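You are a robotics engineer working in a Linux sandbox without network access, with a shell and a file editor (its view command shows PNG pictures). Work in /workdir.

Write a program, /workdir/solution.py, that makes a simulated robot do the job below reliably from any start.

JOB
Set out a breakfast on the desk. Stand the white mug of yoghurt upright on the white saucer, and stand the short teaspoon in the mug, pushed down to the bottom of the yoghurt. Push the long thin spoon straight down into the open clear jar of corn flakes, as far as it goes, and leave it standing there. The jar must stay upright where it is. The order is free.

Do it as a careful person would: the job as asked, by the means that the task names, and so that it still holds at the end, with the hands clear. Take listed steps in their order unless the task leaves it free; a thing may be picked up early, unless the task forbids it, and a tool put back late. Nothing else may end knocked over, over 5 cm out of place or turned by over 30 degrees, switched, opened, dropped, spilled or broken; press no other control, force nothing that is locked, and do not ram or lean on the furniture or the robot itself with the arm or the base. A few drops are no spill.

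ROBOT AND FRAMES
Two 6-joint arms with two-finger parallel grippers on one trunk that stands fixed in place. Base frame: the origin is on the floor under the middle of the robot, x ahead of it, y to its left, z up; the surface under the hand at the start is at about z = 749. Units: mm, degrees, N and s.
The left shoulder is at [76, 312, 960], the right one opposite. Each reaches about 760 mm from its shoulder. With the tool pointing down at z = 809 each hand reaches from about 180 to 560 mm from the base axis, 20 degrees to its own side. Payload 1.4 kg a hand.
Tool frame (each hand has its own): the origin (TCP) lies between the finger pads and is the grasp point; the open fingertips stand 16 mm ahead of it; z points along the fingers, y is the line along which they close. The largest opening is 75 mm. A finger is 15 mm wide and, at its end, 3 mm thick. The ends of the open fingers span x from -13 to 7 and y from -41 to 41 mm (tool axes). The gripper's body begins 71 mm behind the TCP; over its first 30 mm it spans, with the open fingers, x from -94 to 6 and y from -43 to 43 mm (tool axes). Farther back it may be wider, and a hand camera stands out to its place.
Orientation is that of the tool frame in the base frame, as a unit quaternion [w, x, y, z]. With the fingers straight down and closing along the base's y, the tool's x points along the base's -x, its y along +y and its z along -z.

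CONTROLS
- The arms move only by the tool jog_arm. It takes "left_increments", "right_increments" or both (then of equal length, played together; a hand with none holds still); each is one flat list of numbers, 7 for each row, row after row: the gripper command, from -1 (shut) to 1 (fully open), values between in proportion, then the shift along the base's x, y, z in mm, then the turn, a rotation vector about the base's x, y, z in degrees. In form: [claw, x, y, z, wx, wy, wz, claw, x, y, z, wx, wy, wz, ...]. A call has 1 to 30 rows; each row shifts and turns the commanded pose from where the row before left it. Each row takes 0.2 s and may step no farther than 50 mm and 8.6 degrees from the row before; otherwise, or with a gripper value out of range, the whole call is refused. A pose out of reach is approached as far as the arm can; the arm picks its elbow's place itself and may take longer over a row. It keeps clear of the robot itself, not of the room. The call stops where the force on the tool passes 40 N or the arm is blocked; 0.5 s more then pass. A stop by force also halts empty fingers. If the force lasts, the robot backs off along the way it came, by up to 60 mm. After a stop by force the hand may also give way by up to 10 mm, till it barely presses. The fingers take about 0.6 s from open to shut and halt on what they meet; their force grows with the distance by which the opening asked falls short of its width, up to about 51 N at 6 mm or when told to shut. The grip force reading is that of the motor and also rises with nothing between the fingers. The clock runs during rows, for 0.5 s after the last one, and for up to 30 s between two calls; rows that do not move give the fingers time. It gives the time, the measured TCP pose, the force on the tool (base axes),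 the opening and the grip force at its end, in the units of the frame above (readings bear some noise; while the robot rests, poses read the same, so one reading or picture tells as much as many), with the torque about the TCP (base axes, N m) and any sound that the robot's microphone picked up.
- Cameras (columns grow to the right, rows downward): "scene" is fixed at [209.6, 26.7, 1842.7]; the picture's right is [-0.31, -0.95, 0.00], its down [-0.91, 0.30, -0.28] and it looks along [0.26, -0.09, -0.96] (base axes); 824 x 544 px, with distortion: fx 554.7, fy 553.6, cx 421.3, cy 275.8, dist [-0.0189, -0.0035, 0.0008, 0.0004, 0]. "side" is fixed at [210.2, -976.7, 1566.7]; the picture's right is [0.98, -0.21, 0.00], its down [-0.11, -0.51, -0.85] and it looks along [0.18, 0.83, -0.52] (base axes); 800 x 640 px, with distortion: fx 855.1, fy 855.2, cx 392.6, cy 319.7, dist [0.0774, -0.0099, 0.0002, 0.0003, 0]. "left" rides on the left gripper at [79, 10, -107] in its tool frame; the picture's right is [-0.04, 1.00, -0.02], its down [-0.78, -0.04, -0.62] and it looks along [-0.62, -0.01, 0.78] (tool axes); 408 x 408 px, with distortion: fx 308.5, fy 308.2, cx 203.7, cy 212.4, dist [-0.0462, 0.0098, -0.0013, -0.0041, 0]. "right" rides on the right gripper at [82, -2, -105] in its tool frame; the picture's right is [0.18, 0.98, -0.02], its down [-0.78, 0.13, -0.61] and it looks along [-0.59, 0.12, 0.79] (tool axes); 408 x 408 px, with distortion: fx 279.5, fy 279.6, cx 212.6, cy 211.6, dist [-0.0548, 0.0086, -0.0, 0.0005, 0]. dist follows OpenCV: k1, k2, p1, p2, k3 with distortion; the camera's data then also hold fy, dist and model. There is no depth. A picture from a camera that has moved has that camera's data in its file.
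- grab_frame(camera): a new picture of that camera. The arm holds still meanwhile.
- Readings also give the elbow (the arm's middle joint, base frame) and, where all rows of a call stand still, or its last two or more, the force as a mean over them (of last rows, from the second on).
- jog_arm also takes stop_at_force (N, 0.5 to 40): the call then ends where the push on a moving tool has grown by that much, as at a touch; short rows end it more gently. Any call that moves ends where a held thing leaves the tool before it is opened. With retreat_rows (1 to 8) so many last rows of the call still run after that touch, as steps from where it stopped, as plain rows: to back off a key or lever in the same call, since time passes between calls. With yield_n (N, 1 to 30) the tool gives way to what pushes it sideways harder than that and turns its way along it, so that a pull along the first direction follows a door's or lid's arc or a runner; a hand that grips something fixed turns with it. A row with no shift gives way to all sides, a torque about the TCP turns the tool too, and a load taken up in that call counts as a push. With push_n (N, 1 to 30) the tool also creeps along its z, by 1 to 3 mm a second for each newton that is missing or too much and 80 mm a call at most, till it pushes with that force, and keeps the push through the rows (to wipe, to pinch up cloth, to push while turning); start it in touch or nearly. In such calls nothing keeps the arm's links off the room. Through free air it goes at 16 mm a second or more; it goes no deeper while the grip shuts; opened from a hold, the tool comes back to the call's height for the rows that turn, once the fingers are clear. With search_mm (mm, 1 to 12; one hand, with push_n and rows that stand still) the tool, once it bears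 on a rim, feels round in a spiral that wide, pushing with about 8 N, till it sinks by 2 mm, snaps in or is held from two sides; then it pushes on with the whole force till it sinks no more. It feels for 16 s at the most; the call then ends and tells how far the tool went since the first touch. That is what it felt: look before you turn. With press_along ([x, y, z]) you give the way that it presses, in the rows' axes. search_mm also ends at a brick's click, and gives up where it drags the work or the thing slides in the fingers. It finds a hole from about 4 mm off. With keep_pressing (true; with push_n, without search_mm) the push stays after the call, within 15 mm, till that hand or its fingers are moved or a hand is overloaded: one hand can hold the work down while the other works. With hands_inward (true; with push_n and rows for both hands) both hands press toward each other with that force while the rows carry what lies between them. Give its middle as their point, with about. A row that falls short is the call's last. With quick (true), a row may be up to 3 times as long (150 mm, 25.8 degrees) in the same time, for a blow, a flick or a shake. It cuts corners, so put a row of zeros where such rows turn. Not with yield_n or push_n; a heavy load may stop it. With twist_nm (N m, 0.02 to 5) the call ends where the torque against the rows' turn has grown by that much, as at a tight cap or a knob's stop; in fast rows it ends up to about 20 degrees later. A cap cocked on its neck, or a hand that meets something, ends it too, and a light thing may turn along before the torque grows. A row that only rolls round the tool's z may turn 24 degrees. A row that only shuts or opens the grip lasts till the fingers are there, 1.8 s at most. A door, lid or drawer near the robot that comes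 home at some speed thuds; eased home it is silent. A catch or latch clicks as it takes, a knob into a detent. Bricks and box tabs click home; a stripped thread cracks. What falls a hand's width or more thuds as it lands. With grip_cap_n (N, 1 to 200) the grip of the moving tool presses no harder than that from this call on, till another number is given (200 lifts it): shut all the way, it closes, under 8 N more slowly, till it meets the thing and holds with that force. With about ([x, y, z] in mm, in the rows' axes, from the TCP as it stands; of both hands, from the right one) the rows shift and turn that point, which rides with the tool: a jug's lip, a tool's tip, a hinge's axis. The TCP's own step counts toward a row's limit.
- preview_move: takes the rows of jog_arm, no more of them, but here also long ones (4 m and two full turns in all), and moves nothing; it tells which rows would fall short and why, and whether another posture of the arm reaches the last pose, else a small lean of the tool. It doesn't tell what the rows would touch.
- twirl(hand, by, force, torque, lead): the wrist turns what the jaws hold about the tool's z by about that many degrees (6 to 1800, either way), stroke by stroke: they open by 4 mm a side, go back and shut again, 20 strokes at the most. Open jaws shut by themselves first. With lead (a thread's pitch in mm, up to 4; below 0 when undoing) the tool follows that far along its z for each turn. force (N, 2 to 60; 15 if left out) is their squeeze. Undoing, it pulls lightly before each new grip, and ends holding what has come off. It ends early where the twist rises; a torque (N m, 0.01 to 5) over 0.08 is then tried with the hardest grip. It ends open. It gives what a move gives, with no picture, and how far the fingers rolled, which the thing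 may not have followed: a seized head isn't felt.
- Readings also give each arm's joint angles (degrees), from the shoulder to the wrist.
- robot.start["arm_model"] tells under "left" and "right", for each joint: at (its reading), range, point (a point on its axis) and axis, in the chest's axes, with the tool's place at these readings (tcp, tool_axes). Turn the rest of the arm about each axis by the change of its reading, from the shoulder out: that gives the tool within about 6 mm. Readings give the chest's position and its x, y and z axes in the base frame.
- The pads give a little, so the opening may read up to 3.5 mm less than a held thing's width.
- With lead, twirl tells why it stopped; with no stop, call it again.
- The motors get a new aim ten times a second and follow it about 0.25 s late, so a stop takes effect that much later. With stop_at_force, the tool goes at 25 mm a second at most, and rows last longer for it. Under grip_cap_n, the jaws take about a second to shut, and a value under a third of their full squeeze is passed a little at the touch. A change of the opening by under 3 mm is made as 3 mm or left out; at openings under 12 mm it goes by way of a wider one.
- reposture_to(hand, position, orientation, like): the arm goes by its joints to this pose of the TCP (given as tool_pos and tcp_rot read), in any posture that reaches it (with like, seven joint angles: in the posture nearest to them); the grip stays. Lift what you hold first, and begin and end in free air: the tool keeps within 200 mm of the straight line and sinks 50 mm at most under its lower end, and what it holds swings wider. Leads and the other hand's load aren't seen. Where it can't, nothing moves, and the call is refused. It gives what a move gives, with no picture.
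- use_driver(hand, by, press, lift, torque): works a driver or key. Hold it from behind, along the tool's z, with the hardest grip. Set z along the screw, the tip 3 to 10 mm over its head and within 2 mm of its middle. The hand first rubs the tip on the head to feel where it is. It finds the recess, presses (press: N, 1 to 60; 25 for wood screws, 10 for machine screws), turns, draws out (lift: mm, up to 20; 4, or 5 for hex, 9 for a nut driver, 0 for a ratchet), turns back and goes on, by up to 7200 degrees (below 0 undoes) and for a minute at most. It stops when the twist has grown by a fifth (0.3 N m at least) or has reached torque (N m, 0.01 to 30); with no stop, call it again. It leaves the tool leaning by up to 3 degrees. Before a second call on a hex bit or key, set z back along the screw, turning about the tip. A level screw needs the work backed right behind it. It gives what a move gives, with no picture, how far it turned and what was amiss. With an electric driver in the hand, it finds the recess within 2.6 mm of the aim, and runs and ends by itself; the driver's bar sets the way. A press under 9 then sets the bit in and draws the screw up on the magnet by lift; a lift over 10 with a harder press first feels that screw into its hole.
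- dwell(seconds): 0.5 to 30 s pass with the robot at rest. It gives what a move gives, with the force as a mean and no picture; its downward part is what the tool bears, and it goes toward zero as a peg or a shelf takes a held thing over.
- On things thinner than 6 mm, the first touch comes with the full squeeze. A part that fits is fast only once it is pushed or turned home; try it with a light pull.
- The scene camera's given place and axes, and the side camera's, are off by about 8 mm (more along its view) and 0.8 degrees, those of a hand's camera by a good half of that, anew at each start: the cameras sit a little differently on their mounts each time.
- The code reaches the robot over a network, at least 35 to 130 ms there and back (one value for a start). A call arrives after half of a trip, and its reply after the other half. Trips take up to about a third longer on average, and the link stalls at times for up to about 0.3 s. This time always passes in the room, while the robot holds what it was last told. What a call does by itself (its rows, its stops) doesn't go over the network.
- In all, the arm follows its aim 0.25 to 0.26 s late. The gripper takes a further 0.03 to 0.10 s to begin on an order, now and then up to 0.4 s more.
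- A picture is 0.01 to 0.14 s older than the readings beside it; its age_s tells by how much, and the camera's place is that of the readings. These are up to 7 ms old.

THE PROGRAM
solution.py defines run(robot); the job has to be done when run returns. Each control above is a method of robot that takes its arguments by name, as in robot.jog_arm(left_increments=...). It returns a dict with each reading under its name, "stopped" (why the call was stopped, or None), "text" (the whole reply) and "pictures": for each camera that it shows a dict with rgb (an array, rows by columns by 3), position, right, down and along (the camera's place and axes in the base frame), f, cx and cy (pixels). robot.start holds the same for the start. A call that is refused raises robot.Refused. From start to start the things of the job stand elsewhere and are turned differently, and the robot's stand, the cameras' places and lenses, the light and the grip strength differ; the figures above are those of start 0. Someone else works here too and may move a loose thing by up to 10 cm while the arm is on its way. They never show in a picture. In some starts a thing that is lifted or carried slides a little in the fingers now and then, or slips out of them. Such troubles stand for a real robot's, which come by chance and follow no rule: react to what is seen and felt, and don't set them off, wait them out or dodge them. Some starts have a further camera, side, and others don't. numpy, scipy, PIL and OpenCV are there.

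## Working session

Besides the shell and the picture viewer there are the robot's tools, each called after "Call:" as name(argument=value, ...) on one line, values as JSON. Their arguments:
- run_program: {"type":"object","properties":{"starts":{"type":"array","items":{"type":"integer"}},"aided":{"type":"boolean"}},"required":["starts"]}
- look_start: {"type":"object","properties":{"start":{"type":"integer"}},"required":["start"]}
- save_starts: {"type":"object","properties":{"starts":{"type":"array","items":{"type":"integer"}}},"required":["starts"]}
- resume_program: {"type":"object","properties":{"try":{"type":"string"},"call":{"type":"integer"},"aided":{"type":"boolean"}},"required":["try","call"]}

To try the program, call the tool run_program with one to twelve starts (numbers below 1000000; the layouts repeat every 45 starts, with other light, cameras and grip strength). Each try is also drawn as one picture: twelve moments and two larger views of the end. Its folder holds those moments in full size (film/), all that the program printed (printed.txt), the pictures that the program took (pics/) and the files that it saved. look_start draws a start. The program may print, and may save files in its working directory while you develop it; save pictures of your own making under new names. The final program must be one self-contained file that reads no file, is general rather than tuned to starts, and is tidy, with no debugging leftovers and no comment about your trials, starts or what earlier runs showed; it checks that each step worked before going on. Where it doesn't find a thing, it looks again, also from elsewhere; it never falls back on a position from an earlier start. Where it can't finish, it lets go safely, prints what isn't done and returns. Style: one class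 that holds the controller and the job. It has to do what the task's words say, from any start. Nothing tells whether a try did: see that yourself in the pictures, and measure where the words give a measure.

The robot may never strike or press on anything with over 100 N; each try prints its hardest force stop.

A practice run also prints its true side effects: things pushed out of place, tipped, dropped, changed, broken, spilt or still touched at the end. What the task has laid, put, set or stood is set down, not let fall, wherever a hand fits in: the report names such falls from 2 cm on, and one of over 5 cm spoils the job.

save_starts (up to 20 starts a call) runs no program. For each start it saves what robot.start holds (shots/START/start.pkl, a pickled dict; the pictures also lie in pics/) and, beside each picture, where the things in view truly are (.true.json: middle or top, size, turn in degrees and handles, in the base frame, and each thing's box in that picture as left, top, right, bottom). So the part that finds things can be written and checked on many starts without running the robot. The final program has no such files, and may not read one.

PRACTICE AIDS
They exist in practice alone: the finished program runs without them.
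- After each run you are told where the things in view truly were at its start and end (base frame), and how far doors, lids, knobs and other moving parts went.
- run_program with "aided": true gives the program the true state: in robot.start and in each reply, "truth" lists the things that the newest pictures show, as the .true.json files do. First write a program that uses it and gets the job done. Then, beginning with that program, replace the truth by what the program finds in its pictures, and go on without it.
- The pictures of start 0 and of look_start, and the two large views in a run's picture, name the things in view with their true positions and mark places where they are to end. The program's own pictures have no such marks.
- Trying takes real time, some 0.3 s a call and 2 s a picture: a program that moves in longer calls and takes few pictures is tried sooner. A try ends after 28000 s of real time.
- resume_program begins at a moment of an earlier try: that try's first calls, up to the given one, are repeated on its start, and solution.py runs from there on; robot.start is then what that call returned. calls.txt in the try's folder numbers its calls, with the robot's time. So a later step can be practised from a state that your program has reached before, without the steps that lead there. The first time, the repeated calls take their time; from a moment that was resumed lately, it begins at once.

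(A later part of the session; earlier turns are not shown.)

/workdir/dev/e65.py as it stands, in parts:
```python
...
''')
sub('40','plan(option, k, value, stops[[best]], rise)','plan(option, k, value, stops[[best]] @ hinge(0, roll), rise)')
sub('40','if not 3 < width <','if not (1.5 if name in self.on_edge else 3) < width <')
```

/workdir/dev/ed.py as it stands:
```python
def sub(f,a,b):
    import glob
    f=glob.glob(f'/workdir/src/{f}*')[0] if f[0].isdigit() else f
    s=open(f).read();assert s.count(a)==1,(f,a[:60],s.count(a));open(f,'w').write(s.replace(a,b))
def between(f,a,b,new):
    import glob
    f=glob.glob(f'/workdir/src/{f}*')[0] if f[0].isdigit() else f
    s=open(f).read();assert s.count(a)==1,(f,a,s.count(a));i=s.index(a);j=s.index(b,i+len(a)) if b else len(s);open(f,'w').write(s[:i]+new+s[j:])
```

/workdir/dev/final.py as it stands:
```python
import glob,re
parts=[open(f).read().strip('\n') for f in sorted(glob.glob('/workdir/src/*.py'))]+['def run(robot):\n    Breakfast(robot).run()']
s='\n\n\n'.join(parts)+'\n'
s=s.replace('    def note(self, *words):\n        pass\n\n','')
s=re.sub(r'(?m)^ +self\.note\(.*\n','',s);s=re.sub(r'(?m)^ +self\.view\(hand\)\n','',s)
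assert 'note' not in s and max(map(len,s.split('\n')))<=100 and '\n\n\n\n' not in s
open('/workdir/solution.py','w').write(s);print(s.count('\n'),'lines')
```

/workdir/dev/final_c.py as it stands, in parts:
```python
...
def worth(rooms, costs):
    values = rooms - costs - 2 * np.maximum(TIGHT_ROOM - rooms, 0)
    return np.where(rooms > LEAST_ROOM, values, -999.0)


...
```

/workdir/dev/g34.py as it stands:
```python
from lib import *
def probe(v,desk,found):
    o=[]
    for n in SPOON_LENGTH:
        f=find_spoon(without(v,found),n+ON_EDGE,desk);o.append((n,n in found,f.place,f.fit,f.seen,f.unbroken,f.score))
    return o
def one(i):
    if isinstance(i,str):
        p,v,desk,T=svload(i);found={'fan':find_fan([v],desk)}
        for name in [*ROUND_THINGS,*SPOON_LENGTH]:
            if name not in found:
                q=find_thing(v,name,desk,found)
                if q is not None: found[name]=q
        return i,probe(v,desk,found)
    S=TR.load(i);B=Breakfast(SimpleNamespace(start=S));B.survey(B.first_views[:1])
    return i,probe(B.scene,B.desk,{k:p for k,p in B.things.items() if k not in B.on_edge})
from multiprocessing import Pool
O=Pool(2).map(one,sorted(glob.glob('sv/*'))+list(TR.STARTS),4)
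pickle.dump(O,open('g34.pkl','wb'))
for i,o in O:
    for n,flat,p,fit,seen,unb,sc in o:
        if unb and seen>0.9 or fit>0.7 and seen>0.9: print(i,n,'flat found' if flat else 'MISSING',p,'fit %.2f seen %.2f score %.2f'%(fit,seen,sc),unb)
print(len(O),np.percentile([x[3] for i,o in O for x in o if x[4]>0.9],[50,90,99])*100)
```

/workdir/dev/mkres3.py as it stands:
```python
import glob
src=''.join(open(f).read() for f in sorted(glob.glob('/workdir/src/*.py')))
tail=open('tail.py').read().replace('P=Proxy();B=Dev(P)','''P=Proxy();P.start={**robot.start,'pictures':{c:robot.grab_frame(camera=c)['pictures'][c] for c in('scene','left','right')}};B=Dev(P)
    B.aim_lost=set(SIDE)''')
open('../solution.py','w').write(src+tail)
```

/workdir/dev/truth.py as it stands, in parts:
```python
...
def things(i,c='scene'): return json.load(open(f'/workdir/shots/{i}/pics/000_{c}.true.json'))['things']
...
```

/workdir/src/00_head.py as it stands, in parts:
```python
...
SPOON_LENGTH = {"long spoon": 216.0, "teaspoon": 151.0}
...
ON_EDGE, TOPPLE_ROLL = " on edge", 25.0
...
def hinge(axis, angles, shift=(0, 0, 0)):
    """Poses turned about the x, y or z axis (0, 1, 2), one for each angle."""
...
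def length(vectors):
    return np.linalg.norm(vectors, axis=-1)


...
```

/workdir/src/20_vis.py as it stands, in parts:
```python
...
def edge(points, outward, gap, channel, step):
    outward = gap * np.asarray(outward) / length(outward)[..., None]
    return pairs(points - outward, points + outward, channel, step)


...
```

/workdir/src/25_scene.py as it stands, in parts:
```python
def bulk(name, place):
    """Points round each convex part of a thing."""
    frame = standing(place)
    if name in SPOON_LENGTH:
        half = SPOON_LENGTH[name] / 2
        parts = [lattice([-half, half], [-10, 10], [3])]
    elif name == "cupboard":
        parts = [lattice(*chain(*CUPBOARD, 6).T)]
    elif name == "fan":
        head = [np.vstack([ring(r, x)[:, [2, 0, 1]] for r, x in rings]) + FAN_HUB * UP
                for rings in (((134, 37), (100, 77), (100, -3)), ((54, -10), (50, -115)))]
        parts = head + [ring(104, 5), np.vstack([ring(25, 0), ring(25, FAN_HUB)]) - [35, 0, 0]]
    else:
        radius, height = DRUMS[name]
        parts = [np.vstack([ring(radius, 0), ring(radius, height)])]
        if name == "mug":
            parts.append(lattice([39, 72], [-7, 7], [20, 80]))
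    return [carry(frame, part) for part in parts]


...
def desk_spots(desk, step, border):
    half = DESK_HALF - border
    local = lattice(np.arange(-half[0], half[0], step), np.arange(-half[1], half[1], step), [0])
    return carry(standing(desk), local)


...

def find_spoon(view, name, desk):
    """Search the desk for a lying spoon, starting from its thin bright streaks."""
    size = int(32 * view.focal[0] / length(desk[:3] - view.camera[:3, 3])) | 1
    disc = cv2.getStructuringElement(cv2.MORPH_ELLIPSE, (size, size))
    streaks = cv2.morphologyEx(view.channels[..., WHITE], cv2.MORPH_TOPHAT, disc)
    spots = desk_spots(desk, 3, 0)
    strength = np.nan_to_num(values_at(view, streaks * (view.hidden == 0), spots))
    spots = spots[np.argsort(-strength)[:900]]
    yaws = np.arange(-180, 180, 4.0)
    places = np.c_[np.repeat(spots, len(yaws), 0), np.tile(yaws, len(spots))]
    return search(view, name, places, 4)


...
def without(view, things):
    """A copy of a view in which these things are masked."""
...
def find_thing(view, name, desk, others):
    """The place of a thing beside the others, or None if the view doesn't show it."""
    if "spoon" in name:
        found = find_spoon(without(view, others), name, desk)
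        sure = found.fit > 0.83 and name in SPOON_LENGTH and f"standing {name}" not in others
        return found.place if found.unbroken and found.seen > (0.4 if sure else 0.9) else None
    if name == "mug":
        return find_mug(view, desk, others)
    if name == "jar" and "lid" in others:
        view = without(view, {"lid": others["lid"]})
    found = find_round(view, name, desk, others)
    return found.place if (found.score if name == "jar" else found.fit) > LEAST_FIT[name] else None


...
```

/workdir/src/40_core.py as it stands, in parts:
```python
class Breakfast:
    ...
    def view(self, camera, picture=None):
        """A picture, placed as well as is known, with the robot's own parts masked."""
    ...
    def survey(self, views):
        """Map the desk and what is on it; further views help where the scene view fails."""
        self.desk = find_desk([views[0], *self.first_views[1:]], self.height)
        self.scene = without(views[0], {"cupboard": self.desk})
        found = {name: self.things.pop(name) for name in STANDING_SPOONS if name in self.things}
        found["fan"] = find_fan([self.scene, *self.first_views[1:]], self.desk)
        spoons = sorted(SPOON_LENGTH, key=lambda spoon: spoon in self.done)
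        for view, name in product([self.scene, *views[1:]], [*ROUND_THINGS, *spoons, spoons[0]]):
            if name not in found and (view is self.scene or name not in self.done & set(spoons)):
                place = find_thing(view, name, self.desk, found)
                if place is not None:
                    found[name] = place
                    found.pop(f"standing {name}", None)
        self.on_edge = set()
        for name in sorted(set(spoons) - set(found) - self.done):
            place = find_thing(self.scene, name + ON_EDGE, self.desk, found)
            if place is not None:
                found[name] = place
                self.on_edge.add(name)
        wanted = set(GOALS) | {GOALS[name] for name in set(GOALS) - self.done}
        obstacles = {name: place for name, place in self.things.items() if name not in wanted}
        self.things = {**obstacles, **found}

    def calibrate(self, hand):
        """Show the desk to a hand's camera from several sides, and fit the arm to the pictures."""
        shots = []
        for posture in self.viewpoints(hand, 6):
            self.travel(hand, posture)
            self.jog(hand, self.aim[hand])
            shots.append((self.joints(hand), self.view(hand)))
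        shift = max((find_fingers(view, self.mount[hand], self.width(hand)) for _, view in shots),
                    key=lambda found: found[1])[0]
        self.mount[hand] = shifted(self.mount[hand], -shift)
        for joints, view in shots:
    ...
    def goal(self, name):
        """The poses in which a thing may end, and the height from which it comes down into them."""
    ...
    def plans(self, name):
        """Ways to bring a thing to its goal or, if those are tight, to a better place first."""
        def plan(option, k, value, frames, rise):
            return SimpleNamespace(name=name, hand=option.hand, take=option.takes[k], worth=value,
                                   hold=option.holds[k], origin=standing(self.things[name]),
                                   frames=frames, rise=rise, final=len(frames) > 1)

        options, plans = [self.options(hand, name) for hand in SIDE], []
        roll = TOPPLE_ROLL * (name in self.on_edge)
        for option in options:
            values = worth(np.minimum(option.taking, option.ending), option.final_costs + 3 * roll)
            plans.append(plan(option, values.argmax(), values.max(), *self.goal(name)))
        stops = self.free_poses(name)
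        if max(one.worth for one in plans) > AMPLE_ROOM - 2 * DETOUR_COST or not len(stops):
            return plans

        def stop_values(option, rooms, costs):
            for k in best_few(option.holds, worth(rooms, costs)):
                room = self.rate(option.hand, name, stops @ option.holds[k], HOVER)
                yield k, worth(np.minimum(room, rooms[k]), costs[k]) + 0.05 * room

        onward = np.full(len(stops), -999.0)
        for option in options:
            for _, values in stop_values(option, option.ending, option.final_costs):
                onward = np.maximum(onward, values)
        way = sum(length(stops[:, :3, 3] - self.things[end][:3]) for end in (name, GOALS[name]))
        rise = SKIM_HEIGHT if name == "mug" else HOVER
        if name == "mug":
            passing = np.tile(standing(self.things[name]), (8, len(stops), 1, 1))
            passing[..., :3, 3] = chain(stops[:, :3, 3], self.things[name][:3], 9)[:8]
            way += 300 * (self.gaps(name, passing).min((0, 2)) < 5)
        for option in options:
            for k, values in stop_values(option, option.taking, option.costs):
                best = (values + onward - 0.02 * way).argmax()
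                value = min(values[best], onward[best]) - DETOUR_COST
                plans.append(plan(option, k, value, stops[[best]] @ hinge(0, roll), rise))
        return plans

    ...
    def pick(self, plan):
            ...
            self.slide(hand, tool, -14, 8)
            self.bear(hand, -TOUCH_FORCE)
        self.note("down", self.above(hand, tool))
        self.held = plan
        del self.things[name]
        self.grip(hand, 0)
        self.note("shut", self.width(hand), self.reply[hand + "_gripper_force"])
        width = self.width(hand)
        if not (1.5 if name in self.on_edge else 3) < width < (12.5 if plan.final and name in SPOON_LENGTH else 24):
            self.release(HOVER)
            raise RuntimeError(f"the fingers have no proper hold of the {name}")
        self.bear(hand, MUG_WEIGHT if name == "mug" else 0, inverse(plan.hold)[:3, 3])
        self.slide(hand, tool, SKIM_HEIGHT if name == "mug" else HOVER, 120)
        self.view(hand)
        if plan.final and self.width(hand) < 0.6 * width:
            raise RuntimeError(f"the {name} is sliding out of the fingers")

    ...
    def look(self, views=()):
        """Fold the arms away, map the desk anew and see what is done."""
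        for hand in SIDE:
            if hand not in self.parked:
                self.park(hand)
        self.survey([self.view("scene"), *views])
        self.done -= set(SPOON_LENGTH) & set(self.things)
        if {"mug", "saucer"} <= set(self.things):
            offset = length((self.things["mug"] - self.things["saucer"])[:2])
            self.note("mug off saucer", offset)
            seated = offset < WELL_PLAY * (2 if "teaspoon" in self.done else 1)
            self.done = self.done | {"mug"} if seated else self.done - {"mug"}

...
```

View /workdir/dev/m1.png

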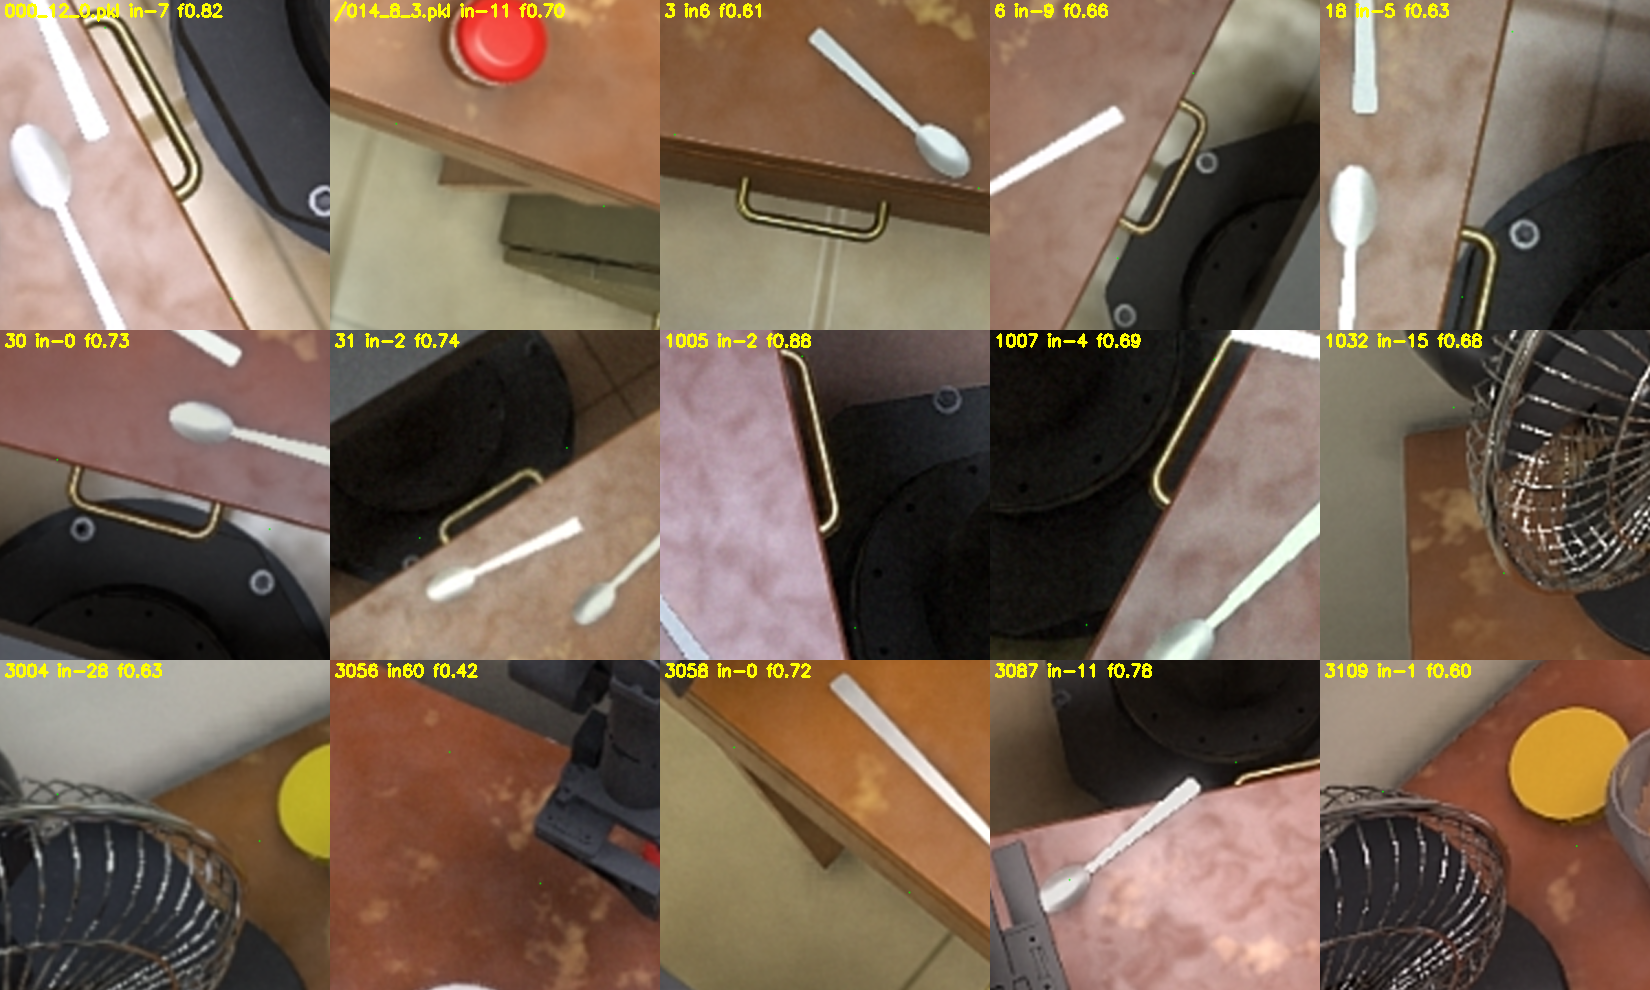

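```bash
cd /workdir/dev; export OMP_NUM_THREADS=1 OPENBLAS_NUM_THREADS=1; cat > e66.py <<'EOF'
from ed import *
sub('25','''    if "spoon" in name:
        found = find_spoon(without(view, others), name, desk)
        sure = found.fit > 0.83 and name in SPOON_LENGTH and f"standing {name}" not in others
        return found.place if found.unbroken and found.seen > (0.4 if sure else 0.9) else None
''','''    if name in SPOON_LENGTH:
        found = find_spoon(without(view, others), name, desk)
        least_seen = 0.4 if found.fit > 0.83 and f"standing {name}" not in others else 0.9
        return found.place if found.unbroken and found.seen > least_seen else None
    if name.endswith(ON_EDGE):
        found = find_spoon(without(view, others), name, desk, border=30)
        return found.place if found.unbroken and found.fit > 0.7 and found.seen > 0.9 else None
''')
sub('25','def find_spoon(view, name, desk):','def find_spoon(view, name, desk, border=0):')
sub('25','spots = desk_spots(desk, 3, 0)','spots = desk_spots(desk, 3, border)')
sub('40','''        self.on_edge = set()
        for name in sorted(set(spoons) - set(found) - self.done):
            place = find_thing(self.scene, name + ON_EDGE, self.desk, found)
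            if place is not None:
                found[name] = place
                self.on_edge.add(name)
''','')
sub('40','''        self.things = {**obstacles, **found}
''','''        self.things = {**obstacles, **found}

    def seek_on_edge(self):
        """A spoon that is missing after a mishap may have come to rest on its edge."""
        self.on_edge = set()
        for name in SPOON_LENGTH:
            if self.setbacks[name] and name not in self.done | set(self.things):
                place = find_thing(self.scene, name + ON_EDGE, self.desk, self.things)
                if place is not None:
                    self.things[name] = place
                    self.on_edge.add(name)
''')
sub('40','''        self.survey([self.view("scene"), *views])
''','''        self.survey([self.view("scene"), *views])
        self.seek_on_edge()
''')
sub('40','''        roll = TOPPLE_ROLL * (name in self.on_edge)
        for option in options:
            values = worth(np.minimum(option.taking, option.ending), option.final_costs + 3 * roll)
            plans.append(plan(option, values.argmax(), values.max(), *self.goal(name)))
''','''        for option in options:
            values = worth(np.minimum(option.taking, option.ending), option.final_costs)
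            values -= 999 * (name in self.on_edge)
            plans.append(plan(option, values.argmax(), values.max(), *self.goal(name)))
''')
sub('40','''        way = sum(length(stops''','''        if name in self.on_edge:
            stops = stops @ hinge(0, TOPPLE_ROLL)
        way = sum(length(stops''')
sub('40','stops[[best]] @ hinge(0, roll), rise)','stops[[best]], rise)')
sub('40','if not (1.5 if name in self.on_edge else 3) < width < (12.5 if plan.final and name in SPOON_LENGTH else 24):','''least = 1.5 if name in self.on_edge else 3
        if not least < width < (12.5 if plan.final and name in SPOON_LENGTH else 24):''')
EOF
python3 e66.py; sed -i 's/n+ON_EDGE,desk)/n+ON_EDGE,desk,30)/' g34.py; (timeout 3000 python3 g34.py > g34.txt 2>&1; echo finished >> g34.txt) & sleep 5; diff -r ../src src_v8 | grep '^<'
```

```text
< # A spoon that has landed on its edge is laid down with this roll, from which it settles flat.
< ON_EDGE, TOPPLE_ROLL = " on edge", 25.0
< 
<     elif name.endswith(ON_EDGE):
<         half = SPOON_LENGTH[name.removesuffix(ON_EDGE)] / 2
<         ridge = chain((3 - half, 0, 12), (half - 41, 0, 14), 20)
<         bowl = chain((half - 30, 0, 12), (half - 6, 0, 12), 3)
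<         sides, ends = np.outer([-1, 1], [0, 2 * gap + 2, 0]), ridge[[0, -1]]
<         parts = [pairs(ridge, ridge + side, WHITE, 0.2) for side in sides]
<         parts += [pairs(bowl, bowl + 1.5 * side, LIGHT, -0.1) for side in sides]
<         parts.append(pairs(ends, ends + np.outer([-1, 1], [2 * gap + 6, 0, 0]), WHITE, 0.2))
<     turn = {"desk": 0.15, "long spoon": 0.5, "teaspoon": 0.7}.get(name.removesuffix(ON_EDGE), 0)
<     thin, unbroken = "spoon" in name, (vote > 0.2).mean() > 0.87
<         if "spoon" in name:
< def find_spoon(view, name, desk, border=0):
<     spots = desk_spots(desk, 3, border)
<     if name.endswith(ON_EDGE):
<         found = find_spoon(without(view, others), name, desk, border=30)
<         return found.place if found.unbroken and found.fit > 0.7 and found.seen > 0.9 else None
<         self.height, self.desk, self.things, self.on_edge = DESK_HEIGHT, None, {}, set()
<     def seek_on_edge(self):
<         """A spoon that is missing after a mishap may have come to rest on its edge."""
<         self.on_edge = set()
<         for name in SPOON_LENGTH:
<             if self.setbacks[name] and name not in self.done | set(self.things):
<                 place = find_thing(self.scene, name + ON_EDGE, self.desk, self.things)
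<                 if place is not None:
<                     self.things[name] = place
<                     self.on_edge.add(name)
< 
<         shape = "mug from aside" if name == "mug" else name + ON_EDGE * (name in self.on_edge)
<         found = refine(view, shape, place)
<             values -= 999 * (name in self.on_edge)
<         if name in self.on_edge:
<             stops = stops @ hinge(0, TOPPLE_ROLL)
<         least = 1.5 if name in self.on_edge else 3
<         if not least < width < (12.5 if plan.final and name in SPOON_LENGTH else 24):
<         self.seek_on_edge()
```

```bash
for i in $(seq 200); do grep -q finished /workdir/dev/g34.txt && break; sleep 10; done; tail -20 /workdir/dev/g34.txt
```

```text
Still running in the background as job /tmp/bash_jobs.1000/c59a4708fd61 (pid 18351).
```

```bash
cat /workdir/dev/g34.txt; ps aux | grep g34.py | head -4
```

```text
agent    18330  0.0  0.0   7696  3264 ?        S    11:20   0:00 timeout 3000 python3 g34.py
```

```bash
cat /workdir/dev/g34.txt; cmp /workdir/solution.py /workdir/dev/final_c.py && echo "solution.py is build C"
```

```text
1032 teaspoon flat found [718.8 426.9 749.   12.2] fit 0.68 seen 0.92 score 0.58 True
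3056 teaspoon flat found [ 588.9 -327.4  749.   152. ] fit 0.42 seen 0.98 score 0.32 True
3109 teaspoon flat found [ 704.9  195.1  749.  -149.7] fit 0.60 seen 0.92 score 0.50 True
351 [32.9 41.8 60.7]
finished
solution.py is build C
```

```bash
cd /workdir/dev; export OMP_NUM_THREADS=1 OPENBLAS_NUM_THREADS=1; python3 -c "
from ed import *
sub('25','found.fit > 0.7 and','found.fit > 0.75 and')"; python3 final.py; cp ../solution.py final_d.py; diff final_c.py final_d.py | grep -c '^[<>]'; python3 mkres3.py
```

```text
1488 lines
46
```

Call:
resume_program(try="054_start508892", call=80)

```text
start 508892: the program ran to its end; ended at 793 s after 300 calls; force stops 0; side effects: none; picture: runs/056_start508892/film.png
truly, at the start (base frame, mm): diner mug middle [627.0, -244.0, 792.0], turned -69.0 degrees; saucer middle [463.0, -209.0, 756.0], turned -78.0 degrees; teaspoon middle [350.0, -113.0, 748.0], turned -82.0 degrees; soda spoon middle [418.0, 55.0, 748.0], turned -89.0 degrees; corn flakes jar middle [530.0, -8.0, 820.0], turned 14.0 degrees; dial middle [428.0, -380.0, 793.0], turned to 0.0 degrees (shut 0.0, open 355.0); kitchen timer middle [428.0, -380.0, 763.0], turned -128.0 degrees; desk fan speed dial middle [539.0, 313.0, 793.0], turned to 0.0 degrees (shut 0.0, open 120.0); desk fan middle [578.0, 255.0, 945.0], turned -146.0 degrees; desk fan vanes middle [555.0, 289.0, 1010.0], turned to 0.0 degrees (shut 0.0, open 180.0); desk drawer middle [460.0, -54.0, 637.0], slid to 0.0 (shut 0.0, open 300.0); corn flakes jar cap middle [697.0, -9.0, 753.0], turned -158.0 degrees
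truly, at the end (base frame, mm): diner mug middle [472.0, -220.0, 801.0], turned -48.0 degrees; saucer middle [463.0, -209.0, 756.0], turned -78.0 degrees; teaspoon middle [441.0, -226.0, 836.0], turned 48.0 degrees; soda spoon middle [505.0, 3.0, 857.0], turned -30.0 degrees; corn flakes jar middle [530.0, -8.0, 820.0], turned 14.0 degrees; desk fan vanes middle [555.0, 289.0, 1010.0], turned to 0.0 degrees (shut 0.0, open 180.0); dial middle [428.0, -380.0, 793.0], turned to 0.0 degrees (shut 0.0, open 355.0); kitchen timer middle [428.0, -380.0, 763.0], turned -128.0 degrees; desk fan middle [578.0, 255.0, 945.0], turned -146.0 degrees; sales ledger middle [522.0, -763.0, 998.0], turned 163.0 degrees
truly, parts that move: dial turns from 0 (shut) to 355 (open) degrees: 0 at the start, 0 to 0 on the way, 0 at the end; desk fan speed dial turns from 0 (shut) to 120 (open) degrees: 0 at the start, 0 to 0 on the way, 0 at the end; desk fan vanes turns from 0 (shut) to 180 (open) degrees: 0 at the start, 0 to 0 on the way, 0 at the end; desk drawer slides from 0 (shut) to 300 (open) mm: 0 at the start, 0 to 0 on the way, 0 at the end; first aid cabinet door turns from 0 (shut) to 105 (open) degrees: 0 at the start, 0 to 0 on the way, 0 at the end
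```

```bash
cd /workdir/dev; python3 final.py; cmp ../solution.py final_d.py && echo "clean build D"; rm -rf src_v9; cp -r ../src src_v9; grep -E "TROUBLE|plan |shut" ../runs/056_start508892/log.txt | cut -c1-140; diff final_c.py ../solution.py; grep -nE "note\(|pickle|open\(|truth" ../solution.py; python3 - <<'EOF'
import glob,random,os
used={int(d.split('start')[-1]) for d in glob.glob('/workdir/runs/*_start*')}|{int(d) for d in os.listdir('/workdir/shots') if d.isdigit()}
r=random.SystemRandom();o=[]
while len(o)<10:
    s=r.randrange(10000,1000000)
    if s not in used and s%45 not in [x%45 for x in o]: o.append(s)
print(o,[x%45 for x in o])
EOF
```

```text
1488 lines
clean build D
[48 313s] TROUBLE the long spoon is nowhere to be seen
[49 313s] plan mug right True 26.0 [ 0.5  0.4 -0.8] [-25.1  23.4  90.8]
[58 372s] shut 9.4 58.4
[64 379s] TROUBLE stopped in row 4 (right hand): the held thing left the tool; the commanded pose is now the measured one
[70 392s] plan mug right True 26.0 [ 0.2  0.6 -0.8] [-33.4   7.7  90.8]
[79 420s] shut 3.6 58.3
[116 466s] plan teaspoon right True 27.8 [ 0.2 -0.  -1. ] [-51.5   0.   18. ]
[129 496s] shut 10.8 58.0
[163 550s] plan long spoon left False 9.66 [-0.4 -0.  -0.9] [50.1  0.  17.5]
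[178 582s] shut 3.6 57.7
[184 591s] TROUBLE stopped in row 9 (left hand): the held thing left the tool; the commanded pose is now the measured one
[191 603s] plan long spoon left False 21.5 [ 0.2 -0.  -1. ] [-4.  0. 18.]
[204 634s] shut 3.6 58.2
[233 683s] plan long spoon left True 23.71 [ 0.6 -0.  -0.8] [-92.5   0.   20.6]
[237 698s] TROUBLE the long spoon is no longer where it was
[239 704s] plan long spoon left True 28.0 [ 0.2 -0.  -1. ] [-84.   0.  18.]
[252 730s] shut 10.8 57.8
63a64,66
> # A spoon that has landed on its edge is laid down with this roll, from which it settles flat.
> ON_EDGE, TOPPLE_ROLL = " on edge", 25.0
> 
316a320,327
>     elif name.endswith(ON_EDGE):
>         half = SPOON_LENGTH[name.removesuffix(ON_EDGE)] / 2
>         ridge = chain((3 - half, 0, 12), (half - 41, 0, 14), 20)
>         bowl = chain((half - 30, 0, 12), (half - 6, 0, 12), 3)
>         sides, ends = np.outer([-1, 1], [0, 2 * gap + 2, 0]), ridge[[0, -1]]
>         parts = [pairs(ridge, ridge + side, WHITE, 0.2) for side in sides]
>         parts += [pairs(bowl, bowl + 1.5 * side, LIGHT, -0.1) for side in sides]
>         parts.append(pairs(ends, ends + np.outer([-1, 1], [2 * gap + 6, 0, 0]), WHITE, 0.2))
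419c430
<     turn = {"desk": 0.15, "long spoon": 0.5, "teaspoon": 0.7}.get(name, 0)
---
>     turn = {"desk": 0.15, "long spoon": 0.5, "teaspoon": 0.7}.get(name.removesuffix(ON_EDGE), 0)
426c437
<     thin, unbroken = name in SPOON_LENGTH, (vote > 0.2).mean() > 0.87
---
>     thin, unbroken = "spoon" in name, (vote > 0.2).mean() > 0.87
438c449
<         if name in SPOON_LENGTH:
---
>         if "spoon" in name:
525c536
< def find_spoon(view, name, desk):
---
> def find_spoon(view, name, desk, border=0):
530c541
<     spots = desk_spots(desk, 3, 0)
---
>     spots = desk_spots(desk, 3, border)
589a601,603
>     if name.endswith(ON_EDGE):
>         found = find_spoon(without(view, others), name, desk, border=30)
>         return found.place if found.unbroken and found.fit > 0.75 and found.seen > 0.9 else None
935c949
<         self.height, self.desk, self.things = DESK_HEIGHT, None, {}
---
>         self.height, self.desk, self.things, self.on_edge = DESK_HEIGHT, None, {}, set()
1000a1015,1024
>     def seek_on_edge(self):
>         """A spoon that is missing after a mishap may have come to rest on its edge."""
>         self.on_edge = set()
>         for name in SPOON_LENGTH:
>             if self.setbacks[name] and name not in self.done | set(self.things):
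>                 place = find_thing(self.scene, name + ON_EDGE, self.desk, self.things)
>                 if place is not None:
>                     self.things[name] = place
>                     self.on_edge.add(name)
> 
1060c1084,1085
<         found = refine(view, "mug from aside" if name == "mug" else name, place)
---
>         shape = "mug from aside" if name == "mug" else name + ON_EDGE * (name in self.on_edge)
>         found = refine(view, shape, place)
1161a1187
>             values -= 999 * (name in self.on_edge)
1175a1202,1203
>         if name in self.on_edge:
>             stops = stops @ hinge(0, TOPPLE_ROLL)
1328c1356,1357
<         if not 3 < width < (12.5 if plan.final and name in SPOON_LENGTH else 24):
---
>         least = 1.5 if name in self.on_edge else 3
>         if not least < width < (12.5 if plan.final and name in SPOON_LENGTH else 24):
1399a1429
>         self.seek_on_edge()
[843067, 299144, 601429, 306242, 295019, 697977, 137775, 993108, 929898, 633904] [37, 29, 4, 17, 44, 27, 30, 3, 18, 34]
```

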